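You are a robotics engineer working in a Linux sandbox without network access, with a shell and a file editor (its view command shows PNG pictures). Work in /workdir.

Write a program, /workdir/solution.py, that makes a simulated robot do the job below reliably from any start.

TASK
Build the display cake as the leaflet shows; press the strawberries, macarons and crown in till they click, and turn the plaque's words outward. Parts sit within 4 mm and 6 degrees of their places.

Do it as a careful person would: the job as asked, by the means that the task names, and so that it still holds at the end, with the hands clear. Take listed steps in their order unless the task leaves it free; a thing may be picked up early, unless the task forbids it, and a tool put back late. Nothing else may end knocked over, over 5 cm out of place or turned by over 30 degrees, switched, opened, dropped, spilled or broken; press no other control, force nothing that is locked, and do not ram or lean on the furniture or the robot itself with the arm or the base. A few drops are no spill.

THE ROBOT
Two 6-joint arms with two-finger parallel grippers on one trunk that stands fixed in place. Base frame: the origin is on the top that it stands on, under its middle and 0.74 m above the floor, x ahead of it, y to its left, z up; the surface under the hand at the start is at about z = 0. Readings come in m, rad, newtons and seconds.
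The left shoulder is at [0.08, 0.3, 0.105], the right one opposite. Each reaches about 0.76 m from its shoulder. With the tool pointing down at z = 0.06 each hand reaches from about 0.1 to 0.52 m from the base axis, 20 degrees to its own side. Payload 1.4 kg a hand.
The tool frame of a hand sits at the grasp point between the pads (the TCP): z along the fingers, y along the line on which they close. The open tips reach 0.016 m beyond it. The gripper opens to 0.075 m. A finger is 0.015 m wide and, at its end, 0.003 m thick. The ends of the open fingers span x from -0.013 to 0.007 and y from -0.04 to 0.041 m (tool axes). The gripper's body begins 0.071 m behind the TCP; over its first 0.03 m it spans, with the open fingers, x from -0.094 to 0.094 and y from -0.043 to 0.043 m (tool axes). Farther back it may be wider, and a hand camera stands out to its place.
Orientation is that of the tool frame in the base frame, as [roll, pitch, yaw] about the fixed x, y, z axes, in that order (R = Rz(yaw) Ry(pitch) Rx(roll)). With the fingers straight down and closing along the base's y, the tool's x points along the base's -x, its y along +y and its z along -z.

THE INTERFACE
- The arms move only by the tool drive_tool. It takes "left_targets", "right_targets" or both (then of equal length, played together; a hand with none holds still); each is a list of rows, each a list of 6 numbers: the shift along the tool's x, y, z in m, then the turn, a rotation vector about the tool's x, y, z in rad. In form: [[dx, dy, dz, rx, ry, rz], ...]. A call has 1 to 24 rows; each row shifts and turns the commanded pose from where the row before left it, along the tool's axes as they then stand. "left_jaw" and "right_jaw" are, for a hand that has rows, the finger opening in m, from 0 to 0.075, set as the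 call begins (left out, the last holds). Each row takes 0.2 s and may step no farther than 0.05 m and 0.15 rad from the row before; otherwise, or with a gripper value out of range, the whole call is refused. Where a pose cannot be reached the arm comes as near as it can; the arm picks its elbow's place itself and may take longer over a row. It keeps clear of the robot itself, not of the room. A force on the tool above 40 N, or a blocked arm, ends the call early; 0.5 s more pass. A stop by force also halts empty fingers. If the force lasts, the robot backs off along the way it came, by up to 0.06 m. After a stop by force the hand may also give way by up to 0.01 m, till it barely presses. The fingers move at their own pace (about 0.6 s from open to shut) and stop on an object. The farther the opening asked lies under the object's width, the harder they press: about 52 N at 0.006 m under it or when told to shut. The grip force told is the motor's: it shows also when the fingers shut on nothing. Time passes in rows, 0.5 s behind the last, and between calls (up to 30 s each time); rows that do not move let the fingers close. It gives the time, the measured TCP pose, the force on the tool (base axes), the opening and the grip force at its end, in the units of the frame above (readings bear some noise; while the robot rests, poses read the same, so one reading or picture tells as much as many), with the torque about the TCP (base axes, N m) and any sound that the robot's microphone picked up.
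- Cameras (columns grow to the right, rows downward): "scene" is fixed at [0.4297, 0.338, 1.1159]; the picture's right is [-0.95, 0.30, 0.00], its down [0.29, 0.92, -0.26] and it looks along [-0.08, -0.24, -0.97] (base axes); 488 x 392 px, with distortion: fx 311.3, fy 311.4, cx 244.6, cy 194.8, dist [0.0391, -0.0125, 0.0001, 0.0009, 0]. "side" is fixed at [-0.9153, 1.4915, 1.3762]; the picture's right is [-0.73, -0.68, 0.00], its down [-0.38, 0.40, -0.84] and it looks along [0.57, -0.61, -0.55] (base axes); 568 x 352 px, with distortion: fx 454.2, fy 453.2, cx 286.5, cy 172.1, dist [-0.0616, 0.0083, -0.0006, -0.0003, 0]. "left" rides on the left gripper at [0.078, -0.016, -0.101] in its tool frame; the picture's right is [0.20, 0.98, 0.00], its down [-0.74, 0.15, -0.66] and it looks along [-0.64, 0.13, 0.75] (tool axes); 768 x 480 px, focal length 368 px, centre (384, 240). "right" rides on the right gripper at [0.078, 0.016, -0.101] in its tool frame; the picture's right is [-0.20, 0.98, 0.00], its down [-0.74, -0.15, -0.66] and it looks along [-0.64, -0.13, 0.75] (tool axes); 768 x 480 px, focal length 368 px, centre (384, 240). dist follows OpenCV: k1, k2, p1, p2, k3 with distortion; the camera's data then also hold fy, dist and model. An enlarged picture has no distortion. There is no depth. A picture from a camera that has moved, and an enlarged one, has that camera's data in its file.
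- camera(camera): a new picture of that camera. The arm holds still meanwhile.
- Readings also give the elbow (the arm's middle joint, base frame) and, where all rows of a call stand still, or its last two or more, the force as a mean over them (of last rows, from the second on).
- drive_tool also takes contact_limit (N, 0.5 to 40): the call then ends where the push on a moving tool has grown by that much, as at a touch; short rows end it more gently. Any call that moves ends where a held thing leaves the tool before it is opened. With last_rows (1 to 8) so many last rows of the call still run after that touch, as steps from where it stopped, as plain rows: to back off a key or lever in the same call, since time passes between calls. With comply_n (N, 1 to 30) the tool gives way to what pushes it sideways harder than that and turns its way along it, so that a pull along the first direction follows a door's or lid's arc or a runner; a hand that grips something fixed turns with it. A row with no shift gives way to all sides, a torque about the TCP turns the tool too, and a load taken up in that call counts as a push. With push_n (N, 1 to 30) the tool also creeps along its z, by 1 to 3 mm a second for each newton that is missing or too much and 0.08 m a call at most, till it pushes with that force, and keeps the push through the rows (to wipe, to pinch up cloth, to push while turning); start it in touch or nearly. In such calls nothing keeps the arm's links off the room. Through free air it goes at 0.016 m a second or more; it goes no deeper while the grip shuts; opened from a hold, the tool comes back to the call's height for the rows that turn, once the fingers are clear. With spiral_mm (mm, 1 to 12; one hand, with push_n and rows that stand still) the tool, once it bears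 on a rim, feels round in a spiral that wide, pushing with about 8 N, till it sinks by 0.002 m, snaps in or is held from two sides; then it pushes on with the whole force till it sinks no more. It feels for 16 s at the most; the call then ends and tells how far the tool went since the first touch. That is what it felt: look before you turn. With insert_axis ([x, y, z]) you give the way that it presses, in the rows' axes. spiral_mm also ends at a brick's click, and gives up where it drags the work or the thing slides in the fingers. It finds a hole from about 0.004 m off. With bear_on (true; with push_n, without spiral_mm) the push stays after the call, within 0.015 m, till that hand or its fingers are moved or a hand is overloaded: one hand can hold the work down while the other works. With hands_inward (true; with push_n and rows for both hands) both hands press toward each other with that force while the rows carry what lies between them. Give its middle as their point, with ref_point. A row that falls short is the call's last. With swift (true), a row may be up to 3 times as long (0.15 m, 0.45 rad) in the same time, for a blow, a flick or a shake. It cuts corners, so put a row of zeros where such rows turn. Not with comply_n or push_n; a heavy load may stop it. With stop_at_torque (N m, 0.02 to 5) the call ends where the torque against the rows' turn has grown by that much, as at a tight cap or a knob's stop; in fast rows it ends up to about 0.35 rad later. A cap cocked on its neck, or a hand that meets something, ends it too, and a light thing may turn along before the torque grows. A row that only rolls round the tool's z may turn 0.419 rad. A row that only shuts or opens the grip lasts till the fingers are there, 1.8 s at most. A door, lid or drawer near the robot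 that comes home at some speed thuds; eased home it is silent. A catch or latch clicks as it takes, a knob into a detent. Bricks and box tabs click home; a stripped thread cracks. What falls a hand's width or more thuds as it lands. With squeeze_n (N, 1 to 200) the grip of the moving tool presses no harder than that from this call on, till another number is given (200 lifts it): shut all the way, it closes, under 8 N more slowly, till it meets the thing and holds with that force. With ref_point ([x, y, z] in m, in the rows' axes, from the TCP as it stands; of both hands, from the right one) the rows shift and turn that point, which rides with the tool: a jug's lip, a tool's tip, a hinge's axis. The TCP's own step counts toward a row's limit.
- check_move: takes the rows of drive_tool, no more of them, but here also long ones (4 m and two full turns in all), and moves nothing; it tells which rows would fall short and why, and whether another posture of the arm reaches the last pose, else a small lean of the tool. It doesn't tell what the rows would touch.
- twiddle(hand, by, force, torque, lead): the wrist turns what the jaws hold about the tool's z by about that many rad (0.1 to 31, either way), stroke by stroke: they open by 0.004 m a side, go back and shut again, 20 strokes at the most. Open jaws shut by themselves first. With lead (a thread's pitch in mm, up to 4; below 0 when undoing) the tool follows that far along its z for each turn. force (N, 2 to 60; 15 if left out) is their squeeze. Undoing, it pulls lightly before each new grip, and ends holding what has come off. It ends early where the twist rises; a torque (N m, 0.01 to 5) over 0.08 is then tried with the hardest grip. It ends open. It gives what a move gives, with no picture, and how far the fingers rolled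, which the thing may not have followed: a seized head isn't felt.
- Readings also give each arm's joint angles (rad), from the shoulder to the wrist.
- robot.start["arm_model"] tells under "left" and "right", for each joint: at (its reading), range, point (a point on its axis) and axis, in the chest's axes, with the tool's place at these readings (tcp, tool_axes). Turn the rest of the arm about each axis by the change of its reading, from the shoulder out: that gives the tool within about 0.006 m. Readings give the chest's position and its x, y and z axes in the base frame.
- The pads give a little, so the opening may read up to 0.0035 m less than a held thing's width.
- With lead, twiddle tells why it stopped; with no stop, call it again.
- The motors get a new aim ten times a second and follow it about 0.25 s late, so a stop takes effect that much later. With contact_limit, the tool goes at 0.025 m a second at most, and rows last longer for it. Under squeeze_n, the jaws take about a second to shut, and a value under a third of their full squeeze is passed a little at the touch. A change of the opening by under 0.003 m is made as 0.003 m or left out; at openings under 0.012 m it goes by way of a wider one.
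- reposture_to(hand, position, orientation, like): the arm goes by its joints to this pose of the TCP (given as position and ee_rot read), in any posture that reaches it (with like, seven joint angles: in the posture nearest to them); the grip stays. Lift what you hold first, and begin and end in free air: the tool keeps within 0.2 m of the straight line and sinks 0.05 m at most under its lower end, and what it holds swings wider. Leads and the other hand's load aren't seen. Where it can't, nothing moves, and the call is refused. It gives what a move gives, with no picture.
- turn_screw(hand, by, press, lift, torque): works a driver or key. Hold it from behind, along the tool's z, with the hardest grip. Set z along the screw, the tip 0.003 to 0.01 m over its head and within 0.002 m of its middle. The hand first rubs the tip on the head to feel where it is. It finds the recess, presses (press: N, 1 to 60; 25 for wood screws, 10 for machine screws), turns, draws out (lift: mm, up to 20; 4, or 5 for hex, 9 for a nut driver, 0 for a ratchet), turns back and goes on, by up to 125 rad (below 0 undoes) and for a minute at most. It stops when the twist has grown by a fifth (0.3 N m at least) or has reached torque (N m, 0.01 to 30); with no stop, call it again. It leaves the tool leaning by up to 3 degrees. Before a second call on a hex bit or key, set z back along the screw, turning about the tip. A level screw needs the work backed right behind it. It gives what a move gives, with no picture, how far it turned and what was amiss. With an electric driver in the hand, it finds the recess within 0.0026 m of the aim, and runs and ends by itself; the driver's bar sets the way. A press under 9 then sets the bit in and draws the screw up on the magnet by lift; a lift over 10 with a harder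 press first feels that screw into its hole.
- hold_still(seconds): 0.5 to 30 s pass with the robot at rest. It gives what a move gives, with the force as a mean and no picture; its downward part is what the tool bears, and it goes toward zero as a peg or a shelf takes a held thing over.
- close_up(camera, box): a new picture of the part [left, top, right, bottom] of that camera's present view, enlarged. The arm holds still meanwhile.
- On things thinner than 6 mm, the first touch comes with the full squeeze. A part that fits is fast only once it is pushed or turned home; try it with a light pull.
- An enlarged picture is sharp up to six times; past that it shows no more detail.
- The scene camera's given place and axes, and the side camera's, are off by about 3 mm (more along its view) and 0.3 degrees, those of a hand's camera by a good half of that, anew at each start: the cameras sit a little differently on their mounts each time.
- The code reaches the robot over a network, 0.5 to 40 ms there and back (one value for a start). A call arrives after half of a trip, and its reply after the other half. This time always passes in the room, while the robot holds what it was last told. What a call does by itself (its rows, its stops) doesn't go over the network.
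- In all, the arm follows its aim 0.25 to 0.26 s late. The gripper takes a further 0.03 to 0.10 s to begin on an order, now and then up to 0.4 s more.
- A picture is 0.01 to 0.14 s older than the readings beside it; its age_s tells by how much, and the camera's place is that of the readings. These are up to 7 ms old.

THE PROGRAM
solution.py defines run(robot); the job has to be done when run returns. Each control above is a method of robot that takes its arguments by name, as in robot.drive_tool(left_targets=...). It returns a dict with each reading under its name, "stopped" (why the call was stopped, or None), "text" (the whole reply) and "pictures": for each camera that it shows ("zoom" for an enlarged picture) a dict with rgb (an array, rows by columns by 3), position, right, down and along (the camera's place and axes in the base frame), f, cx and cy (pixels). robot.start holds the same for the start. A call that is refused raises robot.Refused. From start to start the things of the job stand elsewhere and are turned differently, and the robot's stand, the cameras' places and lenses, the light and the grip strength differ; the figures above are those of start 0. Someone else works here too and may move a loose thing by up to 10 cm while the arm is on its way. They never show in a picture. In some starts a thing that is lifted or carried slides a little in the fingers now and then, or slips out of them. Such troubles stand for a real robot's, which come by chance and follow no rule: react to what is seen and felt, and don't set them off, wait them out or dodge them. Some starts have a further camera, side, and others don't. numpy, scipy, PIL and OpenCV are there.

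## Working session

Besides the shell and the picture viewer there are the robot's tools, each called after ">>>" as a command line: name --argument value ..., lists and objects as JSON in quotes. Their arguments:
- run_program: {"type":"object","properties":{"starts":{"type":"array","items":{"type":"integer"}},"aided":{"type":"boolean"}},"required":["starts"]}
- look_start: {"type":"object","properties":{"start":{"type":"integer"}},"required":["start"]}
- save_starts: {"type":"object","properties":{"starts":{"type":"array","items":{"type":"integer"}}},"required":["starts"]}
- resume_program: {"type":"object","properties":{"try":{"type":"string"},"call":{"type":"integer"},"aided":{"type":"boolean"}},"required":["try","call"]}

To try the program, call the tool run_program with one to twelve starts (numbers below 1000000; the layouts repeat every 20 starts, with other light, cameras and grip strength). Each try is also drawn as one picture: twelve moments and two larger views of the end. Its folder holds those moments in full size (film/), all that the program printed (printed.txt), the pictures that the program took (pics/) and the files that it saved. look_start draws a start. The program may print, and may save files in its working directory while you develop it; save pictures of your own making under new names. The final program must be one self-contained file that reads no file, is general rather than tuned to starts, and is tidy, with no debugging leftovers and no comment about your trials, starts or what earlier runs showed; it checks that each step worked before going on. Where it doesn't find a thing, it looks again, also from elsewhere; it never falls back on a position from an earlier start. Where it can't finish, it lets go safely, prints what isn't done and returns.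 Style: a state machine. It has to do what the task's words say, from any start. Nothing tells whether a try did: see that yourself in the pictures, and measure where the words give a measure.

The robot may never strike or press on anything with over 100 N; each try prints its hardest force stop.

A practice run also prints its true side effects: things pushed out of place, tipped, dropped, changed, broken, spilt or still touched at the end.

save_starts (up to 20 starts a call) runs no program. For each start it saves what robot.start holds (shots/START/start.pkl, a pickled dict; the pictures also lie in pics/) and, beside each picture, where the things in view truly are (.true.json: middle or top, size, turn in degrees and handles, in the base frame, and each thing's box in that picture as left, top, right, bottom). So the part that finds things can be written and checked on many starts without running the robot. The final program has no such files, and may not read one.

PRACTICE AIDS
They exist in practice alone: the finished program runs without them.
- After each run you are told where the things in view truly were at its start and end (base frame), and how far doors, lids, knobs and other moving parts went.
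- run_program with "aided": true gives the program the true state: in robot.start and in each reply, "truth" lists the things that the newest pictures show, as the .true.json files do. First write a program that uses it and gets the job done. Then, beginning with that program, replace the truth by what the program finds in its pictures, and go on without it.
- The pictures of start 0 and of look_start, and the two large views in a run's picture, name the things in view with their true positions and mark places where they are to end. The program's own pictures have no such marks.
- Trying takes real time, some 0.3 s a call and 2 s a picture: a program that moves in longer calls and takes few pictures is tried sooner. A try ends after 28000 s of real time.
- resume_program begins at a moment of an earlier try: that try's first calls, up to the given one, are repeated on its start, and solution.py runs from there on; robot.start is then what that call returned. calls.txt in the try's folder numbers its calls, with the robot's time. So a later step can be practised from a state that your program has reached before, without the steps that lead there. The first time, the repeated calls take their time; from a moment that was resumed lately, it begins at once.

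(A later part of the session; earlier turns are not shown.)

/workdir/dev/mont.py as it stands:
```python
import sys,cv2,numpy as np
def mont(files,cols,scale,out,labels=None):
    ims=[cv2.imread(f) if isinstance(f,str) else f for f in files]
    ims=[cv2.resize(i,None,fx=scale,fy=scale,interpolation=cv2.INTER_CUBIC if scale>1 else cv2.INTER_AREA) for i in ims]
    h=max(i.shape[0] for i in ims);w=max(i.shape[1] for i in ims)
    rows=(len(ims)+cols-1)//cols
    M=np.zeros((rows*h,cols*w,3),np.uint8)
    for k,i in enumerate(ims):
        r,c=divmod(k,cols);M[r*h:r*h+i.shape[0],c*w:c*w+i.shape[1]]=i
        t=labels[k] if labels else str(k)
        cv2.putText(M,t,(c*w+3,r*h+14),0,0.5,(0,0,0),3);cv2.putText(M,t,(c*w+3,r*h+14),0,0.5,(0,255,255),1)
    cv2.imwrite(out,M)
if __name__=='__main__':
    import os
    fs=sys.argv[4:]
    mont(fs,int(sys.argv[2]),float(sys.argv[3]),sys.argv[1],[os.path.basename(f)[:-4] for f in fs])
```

>>> run_program --starts '[0]' --aided true

```text
start 0: the program ran to its end; ended at 1770 s after 1542 calls; force stops 1, the hardest at 43 N; side effects: model pillar is still touched; picture: runs/012_start0/film.png
truly, at the start (base frame, m): display cake middle [0.334, 0.028, 0.039], turned -97.0 degrees; cake pillar middle [0.529, -0.27, 0.009], turned 85.0 degrees; cake pillar middle [0.429, -0.25, 0.046], turned -112.0 degrees; cake pillar middle [0.391, -0.392, 0.046], turned 78.0 degrees; cake pillar middle [0.374, -0.239, 0.046], turned -36.0 degrees; upper tier middle [0.259, -0.208, 0.051], turned -57.0 degrees; model candle middle [0.362, -0.322, 0.039], turned -94.0 degrees; model candle middle [0.224, -0.359, 0.039], turned -94.0 degrees; greeting plaque middle [0.312, 0.372, 0.03], turned -94.0 degrees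; model strawberry middle [0.275, 0.383, 0.023], turned -105.0 degrees; model macaron middle [0.469, 0.374, 0.025], turned -84.0 degrees; model strawberry middle [0.21, 0.339, 0.014], turned -156.0 degrees; model macaron middle [0.39, 0.156, 0.018], turned -130.0 degrees; model strawberry middle [0.3, 0.295, 0.024], turned -151.0 degrees; model macaron middle [0.454, 0.298, 0.025], turned 102.0 degrees; model strawberry middle [0.42, 0.537, 0.014], turned 9.0 degrees
truly, at the end (base frame, m): display cake middle [0.38, 0.022, 0.039], turned -96.0 degrees; cake pillar middle [0.332, -0.493, 0.293], turned -10.0 degrees; cake pillar middle [0.378, -0.004, 0.104], turned -82.0 degrees; cake pillar middle [0.383, 0.047, 0.104], turned 110.0 degrees; cake pillar middle [0.427, -0.051, 0.078], turned 5.0 degrees; upper tier middle [0.259, -0.208, 0.051], turned -57.0 degrees; model candle middle [0.224, -0.359, 0.039], turned -94.0 degrees; greeting plaque middle [0.312, 0.372, 0.03], turned -94.0 degrees; model strawberry middle [0.357, 0.079, 0.091], turned 170.0 degrees; model macaron middle [0.482, 0.011, 0.084], turned 158.0 degrees; model strawberry middle [0.454, -0.041, 0.092], turned -140.0 degrees; model macaron middle [0.398, -0.058, 0.084], turned 50.0 degrees; model strawberry middle [0.346, -0.03, 0.091], turned 64.0 degrees; model macaron middle [0.329, 0.027, 0.084], turned 93.0 degrees; model strawberry middle [0.345, 0.477, 0.014], turned 167.0 degrees; model macaron middle [0.413, 0.096, 0.084], turned -117.0 degrees
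ET_DOWN
set_down: no place to set the pillar down
[1747] resurvey () {} cake [407.1   9.9] tilts st106 ca0 ca0 ca1 ca0 pl1 cr0
[1747] d357_held_pillar w 16.3 q 0.37 sh 0.49 moved [ 1.2  0.3 -1.6] angle 38->35 side -1.1 TRUE err [-30.5  22.9  10.9] tilt 16/55
[1747] SET_DOWN
set_down: no place to set the pillar down
[1747] resurvey () {} cake [407.2  10. ] tilts st106 ca0 ca0 ca1 ca0 pl1 cr0
[1747] d361_held_pillar w 16.3 q 0.40 sh 0.40 moved [2.6 0.4 0.8] angle 35->33 side -0.7 TRUE err [-31.1  23.7   8.4] tilt 18/55
[1747] SET_DOWN
set_down: no place to set the pillar down
[1747] resurvey () {} cake [407.1   9.9] tilts st106 ca0 ca0 ca1 ca0 pl1 cr0
[1747] d365_held_pillar w 16.3 q 0.37 sh 0.44 moved [ 1.1  0.3 -1.4] angle 33->31 side -0.3 TRUE err [-32.4  25.    8.4] tilt 20/55
[1747] SET_DOWN
set_down: no place to set the pillar down
[1747] resurvey () {} cake [407.2   9.9] tilts st106 ca0 ca0 ca1 ca0 pl1 cr0
[1747] d369_held_pillar w 16.3 q 0.43 sh 0.54 moved [-6.2 -1.1  0.3] angle 31->46 side -2.2 TRUE err [-29.6  21.8  13.1] tilt 5/55
[1747] SET_DOWN
set_down: no place to set the pillar down
[1747] resurvey () {} cake [407.2   9.9] tilts st106 ca0 ca0 ca1 ca0 pl1 cr0
[1747] d373_held_pillar w 16.3 q 0.41 sh 0.45 moved [4.3 0.7 0.2] angle 46->42 side -2.1 TRUE err [-31.3  23.8   9.7] tilt 9/55
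[1747] SET_DOWN
set_down: no place to set the pillar down
[1747] resurvey () {} cake [407.2   9.9] tilts st106 ca0 ca0 ca1 ca0 pl1 cr0
[1747] d377_held_pillar w 16.3 q 0.36 sh 0.44 moved [ 1.4  0.4 -1.6] angle 42->38 side -1.5 TRUE err [-32.9  25.3   9.6] tilt 12/55
[1747] SET_DOWN
set_down: no place to set the pillar down
[1747] resurvey () {} cake [407.2   9.9] tilts st106 ca0 ca0 ca1 ca0 pl1 cr0
[1747] d381_held_pillar w 16.3 q 0.41 sh 0.57 moved [-8.1 -1.5  1.6] angle 38->55 side -3.8 TRUE err [-28.4  20.6  14.9] tilt 5/55
[1747] SET_DOWN
set_down: no place to set the pillar down
[1747] resurvey () {} cake [407.2   9.9] tilts st106 ca0 ca0 ca1 ca0 pl1 cr0
[1747] d385_held_pillar w 16.3 q 0.45 sh 0.47 moved [2.1 0.3 0.6] angle 55->52 side -3.9 TRUE err [-29.   21.3  12.9] tilt 3/55
[1747] SET_DOWN
set_down: no place to set the pillar down
finish: no place to set the pillar down
Not done: strawberry, strawberry (not clicked home), strawberry (not clicked home), strawberry (not clicked home), macaron (not clicked home), macaron (not clicked home), macaron (not clicked home), macaron (not clicked home), pillar, tier, crown, candle, candle, candle, candle, plaque
```

```bash
cd /workdir && wc -l runs/012_start0/printed.txt && head -75 runs/012_start0/printed.txt | cut -c1-190
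```

```text
621 runs/012_start0/printed.txt
[   9] survey {} cake [361.8  15.6] tilts st107 st95 st109 st89 ma0 ma1 ma1 ma158 ca0 ca0 ca1 ca0 pl1 cr0 pi90 pi0 pi1 pi2
[   9] CALIBRATE
[  96] calib left [ -3.   8.  -2.  28.  22.  36.  10. -14.  -0.  -6. -16.   0.  -1.  -0.   1.  -0.   0.] [0.7 0.6 0.5 0.4 0.8 0.3] [253.1 229.9 197. ]
[ 147] calib right [ -5.  -3.  -2. -85.  15.  39. -16. -12.   0.  -9.  -8.  -1.   0.   1.  -0.   0.   0.] [0.3 0.6 0.5 0.3 0.2 0.5] [221.8 206.4 172.3]
[ 147] PICK left strawberry tilt 89 at [301. 286.  25.] merit -6.8 angle -60 w 30 tool tilt 29 cpu 1.1
[ 159] d004_look_strawberry q 0.60 sh 0.79 moved [ 0.7 -1.4 -2.8] turned 19 TRUE err [-1.2 -1.  -1.7] tilt 107/107
[ 161] d005_look_strawberry q 0.65 sh 0.83 moved [ 1.2  0.3 -2.2] turned 8 TRUE err [ 0.  -0.7 -3.9] tilt 115/107
[ 166]    take True w 28.2 F [-1.3 -1.6 -0.3] shift [0.2 0.7 0.2]
[ 168] d006_held_strawberry w 28.2 q 0.68 sh 0.94 moved [ 1.3 -0.2 -3.7] angle -110->-103 side -3.8 TRUE err [-1.5 -1.1 -0.5] tilt 107/107
[ 168] HAND_OVER right  merit -5.4 angle 20 w 30 tool tilt 89 cpu 0.9
[ 180] d007_offered_strawberry w 27.9 q 0.47 sh 0.83 moved [-0.2  1.2  0.6] angle 20->20 side -0.9 TRUE err [-0.5  0.4  1.1] tilt 74/74
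[ 185]    take True w 28.2 F [-0.2  0.7  1. ] shift [-0.6  0.4  0.2]
[ 188] d008_held_strawberry w 28.2 q 0.65 sh 0.90 moved [-0.5  0.5 -0.9] angle 20->20 side 0.4 TRUE err [-1.   0.5  1.5] tilt 74/74
[ 188] PLACE right seat 2 merit -1.2 angle 20 w 30 tool tilt 20 cpu 0.3
[ 198] d009_seat sh 0.87 n 188 [-0.4  0.1 -0.  -0.5  0.3  1.2]
[ 198] d010_held_strawberry w 28.2 q 0.64 sh 0.84 moved [ 0.5 -0.1  0.1] angle 20->20 side 0.4 TRUE err [-1.4 -0.   0.7] tilt 0/1
[ 204]    bear False 3N 1.5, 8N 1.1, 2N 1.4
[ 204]    lower True [  0.3   0.5   1.4   1.  -11.3  -5.2]
[ 207]    >> heard: snap
[ 212]    bear False 2N 1.4, 11N 1.0, 15N 0.5, 18N -0.9*, 23N -3.7, 27N -6.6, 30N -6.9, 2N 0.2
[ 215] d011_check_strawberry True sh 0.87 [ 0.4  0.5 -0.  -4.7 18.  14. ] nominal TRUE err [-0.8  0.5 -0.5] tilt 0/0
[ 215] PRESS
[ 217] d012_seat sh 0.89 n 167 [ 0.3  0.3  0.  -1.2  0.   2.4]
[ 229]    bear False 2N 1.5, 10N 1.0, 12N 0.6, 18N 0.3, 22N 0.0, 26N -4.1, 29N -5.3, 1N 1.4
[ 232] d013_check_strawberry True sh 0.80 [ 1.6  1.1 -2.5  4.  19.6 -2.7] nominal TRUE err [-0.8  0.5 -0.5] tilt 0/0
[ 232] PRESS
[ 233] d014_seat sh 0.87 n 155 [ 0.1  0.1  0.1 -1.3  0.3  1.2]
[ 246]    bear False 2N 1.9, 14N 1.0, 15N 0.5, 22N 0.4, 23N -0.9, 28N -5.0, 31N -5.3, 5N 1.5
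[ 248] d015_check_strawberry True sh 0.78 [ 1.8  0.9 -2.5 -8.   9.9 -4.4] nominal TRUE err [-0.8  0.5 -0.5] tilt 0/0
[ 248] PRESS
[ 250] d016_seat sh 0.88 n 169 [ 0.7 -0.3 -0.1 -0.8 -0.6  3. ]
[ 262]    bear False 3N 1.6, 9N 0.8, 13N 0.4, 18N 0.3, 22N -0.4, 25N -3.3, 29N -5.3, 1N 1.5
[ 265] d017_check_strawberry True sh 0.75 [  1.9   1.   -2.4 -17.3  20.2  -7.5] nominal TRUE err [-0.8  0.5 -0.5] tilt 0/0
[ 265] PRESS
[ 265] PICK left strawberry tilt 107 at [421. 528.  14.] merit -8.4 angle 100 w 30 tool tilt 7 cpu 0.9
[ 277] d018_look_strawberry q 0.74 sh 0.94 moved [-1.1 -0.2 -2. ] turned 1 TRUE err [-3.1  0.  -1.8] tilt 107/107
[ 282]    take True w 27.9 F [-2.  -2.2  0. ] shift [-0.6  0.9 -0.1]
[ 284] d019_held_strawberry w 27.9 q 0.60 sh 0.87 moved [0.1 0.2 0.4] angle 100->100 side 0.3 TRUE err [-3.  -0.8 -1.5] tilt 107/107
[ 284] SET_DOWN
[ 298] PICK left strawberry tilt 109 at [212. 329.  14.] merit -9.0 angle -110 w 30 tool tilt 5 cpu 0.6
[ 305] d020_look_strawberry q 0.68 sh 0.88 moved [-2.4 -0.5 -0.1] turned 2 TRUE err [-3.5 -1.3 -0.2] tilt 108/107
[ 309]    take True w 27.9 F [0.7 1.  2.5] shift [-0.4  0.2 -0.5]
[ 311] d021_held_strawberry w 27.9 q 0.67 sh 0.78 moved [-1.4  0.3  1. ] angle -110->-115 side 2.1 TRUE err [-2.6 -1.1 -1.8] tilt 113/107
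[ 311] HAND_OVER right  merit -6.4 angle 20 w 30 tool tilt 103 cpu 1.1
[ 325] d022_offered_strawberry w 27.9 q 0.45 sh 0.80 moved [-0.7  4.2  0.5] angle 20->20 side 5.8 TRUE err [-1.6  0.6  1.9] tilt 83/84
[ 329]    take True w 27.9 F [-3.  -1.4  0.8] shift [ 1.1 -0.7  0. ]
[ 332] d023_held_strawberry w 27.9 q 0.66 sh 0.84 moved [ 0.7  0.3 -1.4] angle 20->20 side 0.8 TRUE err [-1.8  0.2  0.5] tilt 83/84
[ 332] PLACE right seat 3 merit -1.7 angle 20 w 30 tool tilt 20 cpu 0.3
[ 342] d024_seat sh 0.85 n 117 [-0.2  0.1 -0.  -1.7  1.5  3.9]
[ 342] d025_held_strawberry w 27.9 q 0.61 sh 0.87 moved [-0.1 -0.3  0.1] angle 20->20 side 0.8 TRUE err [-0.8  1.1 -0.7] tilt 0/1
[ 349]    bear False 3N 1.6, 6N 1.4, 2N 1.6
[ 349]    lower True [-0.4  0.6  1.6  6.6 -8.8  5.2]
[ 353]    >> heard: snap
[ 356]    bear False 2N 1.6, 8N 0.6, 12N 0.0, 17N -0.6, 20N -3.3*, 25N -7.2, 28N -8.3, 0N 0.1
[ 360] d026_check_strawberry True sh 0.90 [ 0.1  1.5  0.6 -5.   9.8 12.3] nominal TRUE err [-0.7  0.4 -0.5] tilt 0/0
[ 360] PRESS
[ 362] d027_seat sh 0.95 n 126 [ 0.5 -0.6 -0.3 -0.9  1.   0.7]
[ 375]    bear False 2N 1.0, 6N -0.4, 10N -0.9, 16N -1.4, 21N -3.3, 24N -8.5, 30N -8.7, -1N 0.7
[ 378] d028_check_strawberry True sh 0.84 [  1.1   0.4  -0.1 -11.7   7.   -2.7] nominal TRUE err [-0.7  0.4 -0.5] tilt 0/0
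[ 378] PRESS
[ 379] d029_seat sh 0.94 n 127 [ 0.7 -0.4  0.1 -1.6  1.4  0.2]
[ 392]    bear False 3N 1.0, 9N -0.1, 15N -1.0, 18N -1.4, 21N -2.9, 25N -7.3, 28N -8.5, 1N 0.8
[ 394] d030_check_strawberry True sh 0.85 [  1.2   0.3  -0.2 -12.3   8.   -1.8] nominal TRUE err [-0.7  0.4 -0.5] tilt 0/0
[ 394] PRESS
[ 396] d031_seat sh 0.94 n 124 [ 0.5 -0.7 -0.1 -1.8  1.2 -1.2]
[ 409]    bear False 1N 4.8, 8N -0.4, 13N -1.0, 19N -1.4, 22N -3.6, 26N -8.2, 30N -8.8, 2N 0.6
[ 411] d032_check_strawberry True sh 0.84 [  1.5  -0.4  -0.3 -11.8   9.6  -0.2] nominal TRUE err [-0.7  0.4 -0.5] tilt 0/0
[ 411] PRESS
[ 411] PICK left strawberry tilt 95 at [276. 372.  24.] merit -9.2 angle -100 w 30 tool tilt 5 cpu 0.6
[ 423] d033_look_strawberry q 0.51 sh 0.78 moved [-0.7 -0.7 -0.3] turned 11 TRUE err [-2.8 -2.1  0.3] tilt 106/106
[ 427]    take True w 28.2 F [-0.7 -1.7  0.1] shift [0.9 0.4 0.3]
[ 429] d034_held_strawberry w 28.2 q 0.61 sh 0.79 moved [-2.5  0.4  1.8] angle -110->-116 side 0.9 TRUE err [-3.2  0.  -2.2] tilt 113/107
[ 429] HAND_OVER right  merit -6.9 angle 20 w 30 tool tilt 103 cpu 0.9
[ 441] d035_offered_strawberry w 27.9 q 0.43 sh 0.83 moved [-0.8  4.2  0.5] angle 20->21 side 6.1 TRUE err [-1.2  0.8  1.2] tilt 82/83
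[ 446]    take True w 27.9 F [ 2.9  0.8 -0.7] shift [ 0.7 -1.  -0.4]
```

```bash
cd /workdir && ls -l --time-style=full-iso runs/012_start0/{d001*pkl,d100*pkl,d200*pkl,d385*pkl,film.png} | cut -c30-; awk 'NR>75' runs/012_start0/printed.txt | awk '/PRESS$/{p=1} /PICK|PLACE|HAND_OVER|SEARCH|RECOVER/{p=0} !p || />>|^[a-z]/' | head -150 | cut -c1-170
```

```text
117 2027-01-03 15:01:14.522656543 +0000 runs/012_start0/d001_scene_middle.pkl
255 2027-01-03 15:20:01.480583632 +0000 runs/012_start0/d100_offered_macaron.pkl
953 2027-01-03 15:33:12.382122348 +0000 runs/012_start0/d200_scene_middle.pkl
246 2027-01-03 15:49:28.270123142 +0000 runs/012_start0/d385_held_pillar.pkl
984 1970-01-01 00:00:00.000000000 +0000 runs/012_start0/film.png
[ 448] d036_held_strawberry w 27.9 q 0.67 sh 0.87 moved [ 0.6  0.1 -0.7] angle 20->20 side -0.0 TRUE err [-1.2  0.5  0.3] tilt 82/82
[ 448] PLACE right seat 1 merit -2.0 angle 20 w 30 tool tilt 20 cpu 0.3
[ 458] d037_seat sh 0.89 n 129 [ 0.4  0.2 -0.2 -4.3  0.6  3.5]
[ 458] d038_held_strawberry w 27.9 q 0.61 sh 0.91 moved [-0.1  0.2  0.5] angle 20->20 side -0.1 TRUE err [-0.5  0.5 -0.5] tilt 1/0
[ 465]    bear False 2N 1.1, 5N 0.5, 3N 1.1
[ 465]    lower True [ 0.4 -0.2  1.1  8.3  2.6 10.3]
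[ 468]    >> heard: snap
[ 473]    bear False 3N 1.1, 7N -0.2, 13N -0.7, 18N -2.3*, 20N -3.6, 25N -8.0, 30N -9.8, 0N -0.4
[ 476] d039_check_strawberry True sh 0.92 [ 1.1  1.   0.5 -4.8  6.5 -0.4] nominal TRUE err [-1.7  0.6 -0.5] tilt 0/0
[ 537] PICK left strawberry tilt 106 at [327. 467.  15.] merit -11.5 angle 100 w 30 tool tilt 6 cpu 0.2
[ 544] d046_look_strawberry q 0.75 sh 0.88 moved [-0.2 -1.5 -2.1] turned 1 TRUE err [ 10.5 389.7 -78.3] tilt 107/0
[ 550]    take True w 27.9 F [ 0.1  0.4 -0.6] shift [1.2 1.6 0.8]
[ 551] d047_held_strawberry w 27.9 q 0.59 sh 0.88 moved [ 1.5 -0.2 -1.3] angle 100->100 side 0.8 TRUE err [  9.9 385.7 -35.1] tilt 109/0
[ 551] SET_DOWN
[ 559] PICK left strawberry tilt 106 at [347. 465.  15.] merit -14.5 angle 100 w 30 tool tilt 6 cpu 0.2
[ 560] d048_look_strawberry q 0.74 sh 0.87 moved [-0.5  0.7 -1.7] turned 1 TRUE err [ 30.2 390.5 -77.8] tilt 107/0
[ 566]    take True w 27.9 F [3.  3.2 1.5] shift [ 0.2 -1.2 -0.7]
[ 567] d049_held_strawberry w 27.9 q 0.59 sh 0.93 moved [ 0.1 -0.  -1.4] angle 100->100 side -0.0 TRUE err [ 29.3 389.6 -32.9] tilt 107/0
[ 567] SET_DOWN
[ 576] PICK left strawberry tilt 106 at [347. 465.  15.] merit -17.5 angle 100 w 30 tool tilt 6 cpu 0.3
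[ 578] d050_look_strawberry q 0.74 sh 0.87 moved [-0.5  1.1 -1.8] turned 1 TRUE err [ 30.2 390.9 -78. ] tilt 107/0
[ 584]    take True w 27.9 F [-0.4 -0.5 -0.1] shift [-0.5 -0.3 -0.1]
[ 585] d051_held_strawberry w 27.9 q 0.59 sh 0.90 moved [ 1.1 -0.2 -1.3] angle 100->100 side 0.5 TRUE err [ 32.2 389.8 -32.4] tilt 108/0
[ 585] SET_DOWN
[ 594] PICK left strawberry tilt 106 at [347. 465.  15.] merit -20.5 angle 100 w 30 tool tilt 6 cpu 0.2
[ 595] d052_look_strawberry q 0.75 sh 0.89 moved [ 0.2  0.4 -1.9] turned 1 TRUE err [ 30.9 390.2 -78.1] tilt 107/0
[ 599]    take True w 28.2 F [1.1 0.3 1.7] shift [-0.3 -0.6 -1.2]
[ 601] d053_held_strawberry w 28.2 q 0.56 sh 0.90 moved [-1.2  0.  -1.8] angle 100->100 side 0.9 TRUE err [ 30.7 392.  -33. ] tilt 107/0
[ 601] SET_DOWN
[ 609] PICK left strawberry tilt 106 at [347. 465.  15.] merit -23.5 angle 100 w 30 tool tilt 6 cpu 0.3
[ 611] d054_look_strawberry q 0.73 sh 0.85 moved [-2.7  2.3 -2.6] turned 2 TRUE err [ 27.9 392.1 -78.8] tilt 107/0
[ 616]    take True w 28.2 F [ 1.4  2.1 -0.6] shift [-0.1 -0.4  0.1]
[ 618] d055_held_strawberry w 28.2 q 0.59 sh 0.92 moved [-0.   0.  -4.6] angle 100->100 side -0.6 TRUE err [ 28.5 390.7 -28.7] tilt 108/0
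[ 618] SET_DOWN
[ 626] SEARCH
[ 629] resurvey () {} cake [361.6  15.6] tilts st106 ma0 ma1 ma1 ma158 ca0 ca0 ca1 ca0 pl1 cr0 pi90 pi0 pi1 pi2
[ 629] SEARCH
[ 629] resurvey ('side',) {} cake [361.6  15.6] tilts st106 ma0 ma1 ma1 ma158 ca0 ca0 ca1 ca0 pl1 cr0 pi90 pi0 pi1 pi2
[ 629] SEARCH
[ 629] SEARCH
[ 629] resurvey () {} cake [361.6  15.6] tilts st106 ma0 ma1 ma1 ma158 ca0 ca0 ca1 ca0 pl1 cr0 pi90 pi0 pi1 pi2
[ 629] SEARCH
[ 629] PICK left macaron tilt 1 at [478. 204.  25.] merit -1.1 angle 10 w 38 tool tilt 11 cpu 1.0
[ 638] d065_look_macaron q 0.76 sh 0.69 moved [-2.   0.2  2.9] turned 1 TRUE err [82.5 57.1 10.2] tilt 1/156
[ 644]    take True w 37.1 F [ 2.  -1.  -0.7] shift [ 0.   0.2 -0.1]
[ 645] d066_held_macaron w 37.1 q 0.63 sh 0.64 moved [-0.1  0.2 -0.2] angle 10->10 side -0.7 TRUE err [82.4 57.  54.3] tilt 1/156
[ 645] PLACE left seat 5 merit -0.6 angle 10 w 39 tool tilt 10 cpu 0.3
[ 649] d067_seat sh 0.87 n 113 [-0.2 -0.2 -0.  -1.5  2.2 -1. ]
[ 649] d068_held_macaron w 37.1 q 0.56 sh 0.63 moved [ 0.2 -0.4  0.2] angle 10->10 side -0.9 TRUE err [-1.3 -0.1 -0.1] tilt 1/1
[ 654]    bear False 5N 1.6, 8N 0.6, 3N 1.3
[ 654]    lower True [ 0.1  0.1  1.3  0.6 -8.2 -5.2]
[ 657]    >> heard: snap
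[ 662]    bear False 3N 1.3, 12N 0.1, 16N -0.7, 19N -2.1*, 24N -3.5, 26N -8.0, 30N -8.8, 6N 0.4
[ 665] d069_check_macaron True sh 0.76 [-1.2 -0.5  2.  -7.  -0.5 -2.6] nominal TRUE err [-1.1  0.5  0. ] tilt 0/0
[ 715] PICK left macaron tilt 1 at [455. 289.  25.] merit -1.1 angle 10 w 38 tool tilt 10 cpu 0.6
[ 719] d076_look_macaron q 0.73 sh 0.60 moved [-0.8 -0.5  2.3] turned 35 TRUE err [-2.7 -0.5  2.5] tilt 35/0
[ 725]    take True w 36.7 F [ 0.6 -0.3 -0.5] shift [ 0.1 -0.3 -0. ]
[ 726] d077_held_macaron w 36.7 q 0.53 sh 0.64 moved [1.4 0.3 0.6] angle -20->14 side -2.8 TRUE err [-1.7  0.7 -0.1] tilt 1/1
[ 726] PLACE left seat 6 merit -0.5 angle 14 w 39 tool tilt 14 cpu 0.3
[ 732] d078_seat sh 0.87 n 123 [ 0.5 -0.2 -0.2  2.3 -1.   0.9]
[ 732] d079_held_macaron w 36.7 q 0.24 sh 0.65 moved [ 0.4 -0.1 -0.1] angle 14->14 side -2.5 TRUE err [-0.8  0.   0.3] tilt 1/1
[ 739]    bear False 6N 2.1, 9N 1.4, 5N 1.8
[ 739]    lower True [-0.4 -0.4  1.8 -5.  -5.5 -7.7]
[ 742]    >> heard: snap
[ 746]    bear False 5N 1.8, 13N 0.9, 15N 0.2, 17N -1.5*, 22N -3.5, 26N -7.1, 30N -7.9, 3N 0.6
[ 749] d080_check_macaron True sh 0.73 [ 0.1  0.9  1.8 -6.8 -5.8 -7.8] nominal TRUE err [-1.8  0.3  0. ] tilt 0/0
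[ 799] PICK left macaron tilt 0 at [471. 365.  25.] merit -1.4 angle 20 w 38 tool tilt 20 cpu 0.5
[ 808] d087_look_macaron q 0.61 sh 0.61 moved [-0.5 -1.7  0.8] turned 1 TRUE err [-1.6 -1.5  0.8] tilt 0/0
[ 813]    take True w 37.1 F [2.5 0.4 0.8] shift [ 0.  -0.4  0.2]
[ 815] d088_held_macaron w 37.1 q 0.38 sh 0.66 moved [-2.8  0.2 -2.6] angle 20->19 side 0.8 TRUE err [-2.3  0.6 -1.5] tilt 1/1
[ 815] PLACE left seat 4 merit -0.8 angle 19 w 39 tool tilt 19 cpu 0.3
[ 821] d089_seat sh 0.94 n 98 [ 0.2 -0.2  0.4 -0.2  1.8 -0. ]
[ 821] d090_held_macaron w 37.1 q 0.55 sh 0.67 moved [ 0.4  0.1 -0.3] angle 19->19 side 1.3 TRUE err [-1.2  0.1  0.5] tilt 1/2
[ 827]    bear False 3N 0.7, 3N -0.2, 2N 1.0
[ 827]    lower True [  0.7   0.7   1.    1.7 -10.2  -4.1]
[ 830]    >> heard: snap
[ 835]    bear False 2N 1.0, 6N -0.9, 10N -2.1, 13N -4.1*, 18N -5.2, 21N -8.2, 27N -11.9, 3N -0.4
[ 838] d091_check_macaron True sh 0.67 [-1.  -0.1  1.4 -5.8 -4.5  0.1] nominal TRUE err [-0.9  0.7  0. ] tilt 0/0
[ 890] PICK left macaron tilt 158 at [391. 147.  19.] merit -9.4 angle -170 w 38 tool tilt 12 cpu 0.3
[ 895] d098_look_macaron q 0.55 sh 0.68 moved [ 0.4 -1.2  2.7] turned 4 TRUE err [-1.8 -1.7  3.3] tilt 157/157
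[ 901]    take True w 37.4 F [ 1.6 -0.5  0.3] shift [ 1.1 -0.3  0.2]
[ 903] d099_held_macaron w 37.4 q 0.33 sh 0.70 moved [-1.7 -0.8  0.5] angle -180->-178 side 3.2 TRUE err [-1.  -1.4  2. ] tilt 155/156
[ 903] HAND_OVER right  merit -3.6 angle -30 w 38 tool tilt 98 cpu 1.1
[ 916] d100_offered_macaron w 37.4 q 0.50 sh 0.83 moved [ 1.8 -0.2 -4.6] angle -29->-30 side 0.3 TRUE err [-0.9 -3.6 -1.6] tilt 120/119
[ 921]    take True w 37.1 F [-2.3 -0.4 -0.5] shift [0.5 0.  0.4]
[ 924] d101_held_macaron w 37.1 NONE
[ 924] PLACE right seat 7 merit -1.8 angle -30 w 39 tool tilt 30 cpu 0.1
[ 940] d102_seat sh 0.87 n 86 [ 0.  -0.1  0.2  2.   1.1 -4.4]
[ 940] d103_held_macaron w 37.1 q 0.44 sh 0.60 moved [-0.   0.6  3.8] angle -30->-14 side 0.9 TRUE err [-0.5  1.6  2.7] tilt 17/2
[ 948]    bear False 6N 6.5, 7N 5.0, 5N 6.0
[ 948]    lower False [-0.3  4.4  6.  28.9  3.9 -2.8]
[ 949] d104_seat sh 0.83 n 87 [ 0.  -0.1 -0.   2.1  0.5 -2.7]
[ 949] d105_held_macaron w 37.1 q 0.65 sh 0.89 moved [-1.5 -0.1 -1.6] angle -14->-38 side 1.8 TRUE err [-0.4  0.8  3. ] tilt 24/14
[ 951] d106_held_macaron w 37.1 q 0.62 sh 0.93 moved [ 0.1  0.1 -0.4] angle -38->-37 side 2.6 TRUE err [-0.5  0.9  3.5] tilt 23/14
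[ 951] PLACE right seat 7 merit -1.5 angle -37 w 39 tool tilt 37 cpu 0.4
[ 955] d107_seat sh 0.90 n 103 [-0.4 -0.1  0.1  0.8 -0.2 -2.3]
[ 955] d108_held_macaron w 37.1 q 0.57 sh 0.96 moved [ 0.1 -0.5  0.2] angle -37->-38 side 4.0 TRUE err [-1.5 -0.2  4.1] tilt 1/10
[ 962]    bear False 5N 12.2, 10N 11.1, 5N 11.9
[ 962]    lower False [ 1.4  2.8 11.9 46.1 -6.9 -3.2]
[ 963] d109_seat sh 0.91 n 100 [-0.5  0.4 -0.   0.7 -1.3 -0.9]
[ 963] d110_held_macaron w 37.1 q 0.60 sh 0.96 moved [ 0.1 -0.   0.1] angle -38->-37 side 5.3 TRUE err [-1.1 -0.5  3.5] tilt 3/10
[ 971]    bear False 6N 12.4, 10N 11.5, 5N 12.1
[ 971]    lower False [  4.1   4.2  12.1  31.5 -37.9   7.7]
[ 972] d111_seat sh 0.89 n 101 [-0.2 -0.3  0.   2.  -1.4 -2.7]
[ 972] d112_held_macaron w 37.1 q 0.59 sh 0.93 moved [-0.2 -0.2 -0.4] angle -37->-34 side 6.7 TRUE err [-1.  -1.   3.8] tilt 2/9
[ 980]    bear False 6N 12.7, 10N 11.7, 6N 12.4
[ 980]    lower False [  4.5   4.5  12.4  43.4 -30.9   5. ]
[ 981] d113_seat sh 0.89 n 98 [-0.2 -0.  -0.   1.8 -1.  -3.4]
[ 981] d114_held_macaron w 37.1 q 0.64 sh 0.95 moved [0.3 0.1 0.7] angle -34->-33 side 7.7 TRUE err [-1.  -0.4  3.6] tilt 2/8
[ 988]    bear False 6N 12.1, 10N 11.2, 5N 12.1
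[ 988]    lower False [  4.5   5.3  12.1  43.3 -27.8   1.8]
[ 989] d115_seat sh 0.91 n 103 [ 0.3 -0.3 -0.1  2.7 -0.7 -4.1]
[ 989] d116_held_macaron w 37.1 q 0.74 sh 0.97 moved [ 0.3 -0.1 -0.9] angle -33->-34 side 7.9 TRUE err [-1.1 -0.2  3.6] tilt 1/9
[ 995]    bear False 6N 8.0, 8N 6.6, 5N 7.8
[ 995]    lower False [-0.8 -0.4  7.8 25.3  7.7 -7.1]
[ 996] d117_seat sh 0.89 n 98 [-1.1  1.1 -0.2  1.8 -0.7 -0.1]
[ 996] d118_held_macaron w 37.1 q 0.69 sh 0.96 moved [0.1 0.  0.7] angle -34->-34 side 8.1 TRUE err [-2.7  0.8  3.9] tilt 0/10
[1003]    bear False 8N 12.5, 11N 11.4, 7N 12.2
[1003]    lower False [-0.3  2.3 12.2 44.  -0.8  0.5]
[1004] d119_seat sh 0.86 n 101 [-0.  -0.1  0.2  2.4 -0.5 -1.1]
[1004] d120_held_macaron w 37.1 q 0.59 sh 0.95 moved [-0.2  0.2 -0.5] angle -34->-33 side 8.7 TRUE err [-1.2  0.1  3.8] tilt 1/9
[1012]    bear False 6N 12.4, 10N 11.5, 4N 12.2
[1012]    lower False [ 1.   4.1 12.2 50.7 -6.8 -0.6]
[1013] d121_seat sh 0.89 n 105 [-0.2 -0.1 -0.3  2.2 -1.1 -2.7]
[1013] d122_held_macaron w 37.1 q 0.66 sh 0.96 moved [ 0.  -0.3  0.6] angle -33->-32 side 9.8 TRUE err [-1.8  0.   4.1] tilt 4/8
[1021]    bear False 7N 12.4, 12N 11.4, 6N 12.2
[1021]    lower False [  3.1   3.8  12.2  49.6 -14.3   2.5]
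[1022] d123_seat sh 0.89 n 101 [-0.7  0.6 -0.1  1.8 -0.9 -2. ]
[1022] d124_held_macaron w 37.1 q 0.62 sh 0.75 moved [ 0.  -0.4  0.4] angle -32->-28 side 10.8 TRUE err [-3.1  1.4  3.7] tilt 5/10
[1030]    bear False 7N 11.8, 10N 11.2, 5N 11.7
[1030]    lower False [  4.1   4.3  11.7  47.1 -31.   11.1]
[1031] d125_seat sh 0.94 n 95 [ 0.5 -0.2 -0.3  1.8 -0.8 -0.6]
[1031] d126_held_macaron w 37.1 q 0.61 sh 0.73 moved [-1.3  0.2 -1.1] angle -28->-45 side 11.5 TRUE err [-1.9 -1.6  3. ] tilt 16/10
[1040]    bear False 4N 7.6, 5N 6.3, 2N 7.5
[1040]    lower False [ -3.6   9.6   7.5  60.1 -19.7  39.9]
[1041] d127_seat sh 0.90 n 105 [ 0.7  3.1 -0.1  1.4 -1.7 -3.9]
[1041] d128_held_macaron w 37.1 q 0.59 sh 0.88 moved [ 0.7  0.3 -0.1] angle -45->-40 side 10.6 TRUE err [-1.1 -2.1  3.3] tilt 8/22
[1050]    bear False 6N 9.0, 9N 6.6, 6N 7.7
[1050]    lower False [-0.4  0.   7.7 19.8 -1.1  0.6]
[1051] d129_seat sh 0.93 n 103 [ 0.2  3.5 -0.1  2.1 -1.7 -1.8]
[1051] d130_held_macaron w 37.1 q 0.67 sh 0.86 moved [-0.  -0.8  0.7] angle -40->-40 side 11.2 TRUE err [-1.9 -1.5  3.8] tilt 1/15
[1058]    bear False 5N 11.5, 8N 10.6, 4N 11.6
[1058]    lower False [  2.9   2.5  11.6  47.6 -33.7   7. ]
place: the macaron doesn't go into its seat
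[1065] resurvey () {} cake [362.1  19.5] tilts st106 ca0 ca0 ca1 ca0 pl1 cr0 pi90 pi0 pi1 pi2
[1065] d134_held_macaron w 37.1 q 0.57 sh 0.83 moved [ 0.1  0.6 -0. ] angle -40->-39 side 11.2 TRUE err [-1.9  2.   2.4] tilt 89/78
[1065] PLACE right seat 7 merit -2.3 angle -39 w 39 tool tilt 41 cpu 0.3
[1073] d135_seat sh 0.96 n 116 [-0.4 -0.3  0.2  1.8 -0.8 -2.7]
[1073] d136_held_macaron w 37.1 q 0.59 sh 0.92 moved [ 0.2 -0.1 -0.2] angle -39->-36 side 10.0 TRUE err [-1.8 -1.2  4.1] tilt 4/16
[1080]    bear False 7N 12.2, 10N 11.2, 5N 11.7
```

```bash
cd /workdir && awk '/^\[1080\]/{p=1} p' runs/012_start0/printed.txt | awk '/PRESS$/{p=1} /PICK|PLACE|HAND_OVER|SEARCH|RECOVER/{p=0} !p || />>|^[a-z]/' | awk '/PICK right pillar|PICK left pillar/{q=1} q' | grep -v "_seat sh\|bear False" | head -75 | cut -c1-160; python3 dev/mont.py view/a.png 4 0.5 runs/012_start0/d{065,066,076,077,079,088,099,100,101,103,105,110}_*.jpg
```

```text
[1243] PICK right pillar tilt 2 at [ 432. -260.   46.] merit -0.2 angle 20 w 15 tool tilt 19 cpu 3.3
[1250] d165_look_pillar q 0.73 sh 0.84 moved [-1.2  0.4  0.5] turned 2 TRUE err [-1.2  0.3  0.3] tilt 0/0
[1254]    take True w 13.9 F [-2.1  0.   0.8] shift [-0.  -0.1 -0.4]
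[1256] d166_held_pillar w 13.9 q 0.33 sh 0.78 moved [-1.2  0.2 -0.6] angle 20->20 side -0.1 TRUE err [-0.9  0.4  0.6] tilt 1/0
[1256] PLACE right seat 10 merit -0.6 angle 20 w 16 tool tilt 20 cpu 0.3
[1261] d168_held_pillar w 13.9 NONE
[1267]    lower True [ -0.1  -0.2   1.5   2.1 -11.8   3.4]
[1270] d169_check_pillar True sh 0.73 [ 1.  -0.3  0.8 -6.4  7.  -2.9] nominal TRUE err [-1.5  0.6 -0.9] tilt 0/0
[1270] PICK right pillar tilt 1 at [ 376. -248.   46.] merit -0.4 angle 30 w 18 tool tilt 29 cpu 2.4
[1276] d170_look_pillar q 0.62 sh 0.87 moved [-1.2 -0.5  1. ] turned 1 TRUE err [-1.7 -0.1  0.6] tilt 0/0
[1282]    take True w 16.3 F [1.3 0.  0.7] shift [0.4 0.5 1.7]
[1284] d171_held_pillar w 16.3 q 0.48 sh 0.86 moved [-0.3 -0.6 -0.1] angle 30->30 side 2.6 TRUE err [-1.5  0.2  1.3] tilt 3/3
[1284] PLACE right seat 11 merit -0.6 angle 30 w 18 tool tilt 30 cpu 0.3
[1288] d173_held_pillar w 16.3 NONE
[1295]    lower True [ -0.8   0.5   1.2   3.8 -11.4  -4.6]
[1298] d174_check_pillar True sh 0.68 [ 0.9  0.6  1.2  0.3  0.8 -0.5] nominal TRUE err [-1.  -0.4 -0.9] tilt 0/0
[1298] PICK right pillar tilt 0 at [ 393. -409.   35.] merit -0.4 angle 30 w 18 tool tilt 30 cpu 1.9
[1304] d175_look_pillar q 0.75 sh 0.65 moved [ 3.5 10.6  6.7] turned 2 TRUE err [ 2.8  2.9 -3.9] tilt 2/0
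[1306] d176_look_pillar q 0.80 sh 0.83 moved [-2.9 -2.5  4.4] turned 2 TRUE err [-0.1  0.4  0.6] tilt 1/0
[1311]    take True w 16.7 F [-2.6  1.6 -0.6] shift [ 1.  -0.5  0.9]
[1312] d177_held_pillar w 16.7 q 0.62 sh 0.90 moved [-0.4 -0.2 -1. ] angle 30->29 side 1.4 TRUE err [-0.6  0.3  1.2] tilt 1/1
[1312] PLACE right seat 9 merit -0.8 angle 29 w 19 tool tilt 30 cpu 0.2
[1319] d179_held_pillar w 16.7 q 0.25 sh 0.75 moved [ 0.4  0.2 -0.9] angle 29->29 side 1.4 TRUE err [-1.2 -0.6  0. ] tilt 0/0
[1326]    lower True [ 0.8 -0.7  1.   9.2 -2.4 -7. ]
[1330] d180_check_pillar True sh 0.77 [ 0.9 -0.   1.5  1.7  1.   8. ] nominal TRUE err [-1.5  0.1 -0.9] tilt 0/0
[1330] PICK right pillar tilt 90 at [ 532. -280.    8.] merit -15.8 angle -70 w 18 tool tilt 20 cpu 1.1
[1335] d181_look_pillar q 0.72 sh 0.84 moved [0.  0.8 1.1] turned 179 TRUE err [0.2 0.2 0.4] tilt 90/90
[1340]    take True w 16.0 F [-4.4  0.  -1. ] shift [-0.  -0.2  0. ]
[1342] d182_held_pillar w 16.0 q 0.30 sh 0.79 moved [-0.4  0.4 -0.6] angle -70->-70 side -0.5 TRUE err [-0.4 -0.1  0.3] tilt 89/90
[1342] HAND_OVER left  merit -1.1 angle 20 w 18 tool tilt 47 cpu 1.2
[1352] d183_offered_pillar w 16.0 NONE
hand_over: the left camera doesn't find the pillar in the other hand
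[1361] resurvey () {} cake [362.7  22.4] tilts st106 ca0 ca0 ca1 ca0 pl1 cr0
[1361] d187_held_pillar w 16.0 q 0.48 sh 0.59 moved [ -1.2  -1.6 -19.7] angle -70->-125 side -0.4 TRUE err [-12.9   7.7  15.5] tilt 174/61
[1361] HAND_OVER left  merit -11.0 angle 50 w 18 tool tilt 72 cpu 0.8
[1376] d188_offered_pillar w 16.0 NONE
hand_over: the left camera doesn't find the pillar in the other hand
[1390] resurvey () {} cake [362.7  22.5] tilts st106 ca0 ca0 ca1 ca0 pl1 cr0
[1390] d192_held_pillar w 16.0 q 0.52 sh 0.50 moved [ 11.    3.1 -20. ] angle -125->-170 side -3.2 TRUE err [-29.1  23.1  20.8] tilt 141/61
[1390] HAND_OVER left  merit -15.4 angle 30 w 18 tool tilt 71 cpu 1.1
[1403] d193_offered_pillar w 16.0 NONE
hand_over: the left camera doesn't find the pillar in the other hand
[1414] resurvey () {} cake [362.7  22.4] tilts st106 ca0 ca0 ca1 ca0 pl1 cr0
[1414] d197_held_pillar w 16.0 q 0.47 sh 0.45 moved [ 3.2 -0.2  3.4] angle -170->-168 side -3.0 TRUE err [-28.5  22.5  16.1] tilt 143/61
[1414] SET_DOWN
set_down: no place to set the pillar down
[1414] resurvey () {} cake [362.7  22.4] tilts st106 ca0 ca0 ca1 ca0 pl1 cr0
[1414] d201_held_pillar w 16.0 q 0.52 sh 0.47 moved [-6.5 -1.5  5.2] angle -168->-138 side -1.8 TRUE err [-22.6  16.7  17.6] tilt 173/61
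[1414] SET_DOWN
set_down: no place to set the pillar down
[1414] resurvey () {} cake [362.7  22.4] tilts st106 ca0 ca0 ca1 ca0 pl1 cr0
[1414] d205_held_pillar w 16.0 q 0.45 sh 0.45 moved [10.3  2.  -4.4] angle -138->-160 side -2.0 TRUE err [-29.8  23.9  12.7] tilt 150/61
[1414] PLACE right seat 8 merit -9.4 angle 20 w 18 tool tilt 20 cpu 0.3
place: the cake isn't where it was
[1432] resurvey () {} cake [362.7  22.4] tilts st106 ca0 ca0 ca1 ca0 pl1 cr0
[1432] d210_held_pillar w 16.0 q 0.46 sh 0.49 moved [-2.1 -0.3 -0.4] angle 20->21 side 2.0 TRUE err [-28.6  23.5  14.5] tilt 28/61
[1432] PLACE right seat 8 merit -11.1 angle 21 w 18 tool tilt 21 cpu 0.3
place: the cake isn't where it was
[1446] resurvey () {} cake [362.7  22.5] tilts st106 ca0 ca0 ca1 ca0 pl1 cr0
[1446] d215_held_pillar w 16.0 q 0.46 sh 0.46 moved [-0.6  0.7  0.5] angle 21->22 side 1.8 TRUE err [-28.3  21.9  15.2] tilt 26/61
[1446] PLACE right seat 8 merit -9.8 angle 22 w 18 tool tilt 22 cpu 0.2
place: the cake isn't where it was
[1460] resurvey () {} cake [362.8  22.5] tilts st106 ca0 ca0 ca1 ca0 pl1 cr0
[1460] d220_held_pillar w 16.0 q 0.52 sh 0.52 moved [-0.6 -0.2  1.1] angle 22->24 side 1.4 TRUE err [-27.   22.2  14.1] tilt 25/61
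[1460] PLACE right seat 8 merit -7.1 angle 24 w 18 tool tilt 24 cpu 0.2
place: the cake isn't where it was
[1475] resurvey () {} cake [362.7  22.4] tilts st106 ca0 ca0 ca1 ca0 pl1 cr0
[1475] d225_held_pillar w 16.0 q 0.49 sh 0.52 moved [-1.  -2.1 -0.1] angle 24->27 side 2.8 TRUE err [-28.1  20.7  14.9] tilt 22/61
[1475] PLACE right seat 8 merit -9.8 angle 27 w 18 tool tilt 27 cpu 0.3
[1483] d227_held_pillar w 16.0 q 0.16 sh 0.55 moved [-5.4  1.3 -5.2] angle 27->25 side 1.0 TRUE err [ -7.1 -22.5  32.4] tilt 3/83
[1490]    lower False [  0.9   1.8  15.2  22.3 -21.4   5.6]
[1492] d229_held_pillar w 16.0 q 0.14 sh 0.62 moved [-3.5  0.1 -3.6] angle 25->26 side 0.5 TRUE err [ -7.6 -20.5  37.7] tilt 1/84
[1500]    lower False [  0.6   1.8  18.9  26.5 -25.7   1. ]
[1501] d231_held_pillar w 16.0 q 0.18 sh 0.64 moved [-2.9 -0.3 -3.3] angle 26->26 side 0.5 TRUE err [ 6.9 52.6 22.7] tilt 1/0
[1510]    lower False [ -1.6   0.9  16.8  19.  -10.9   1.9]
```

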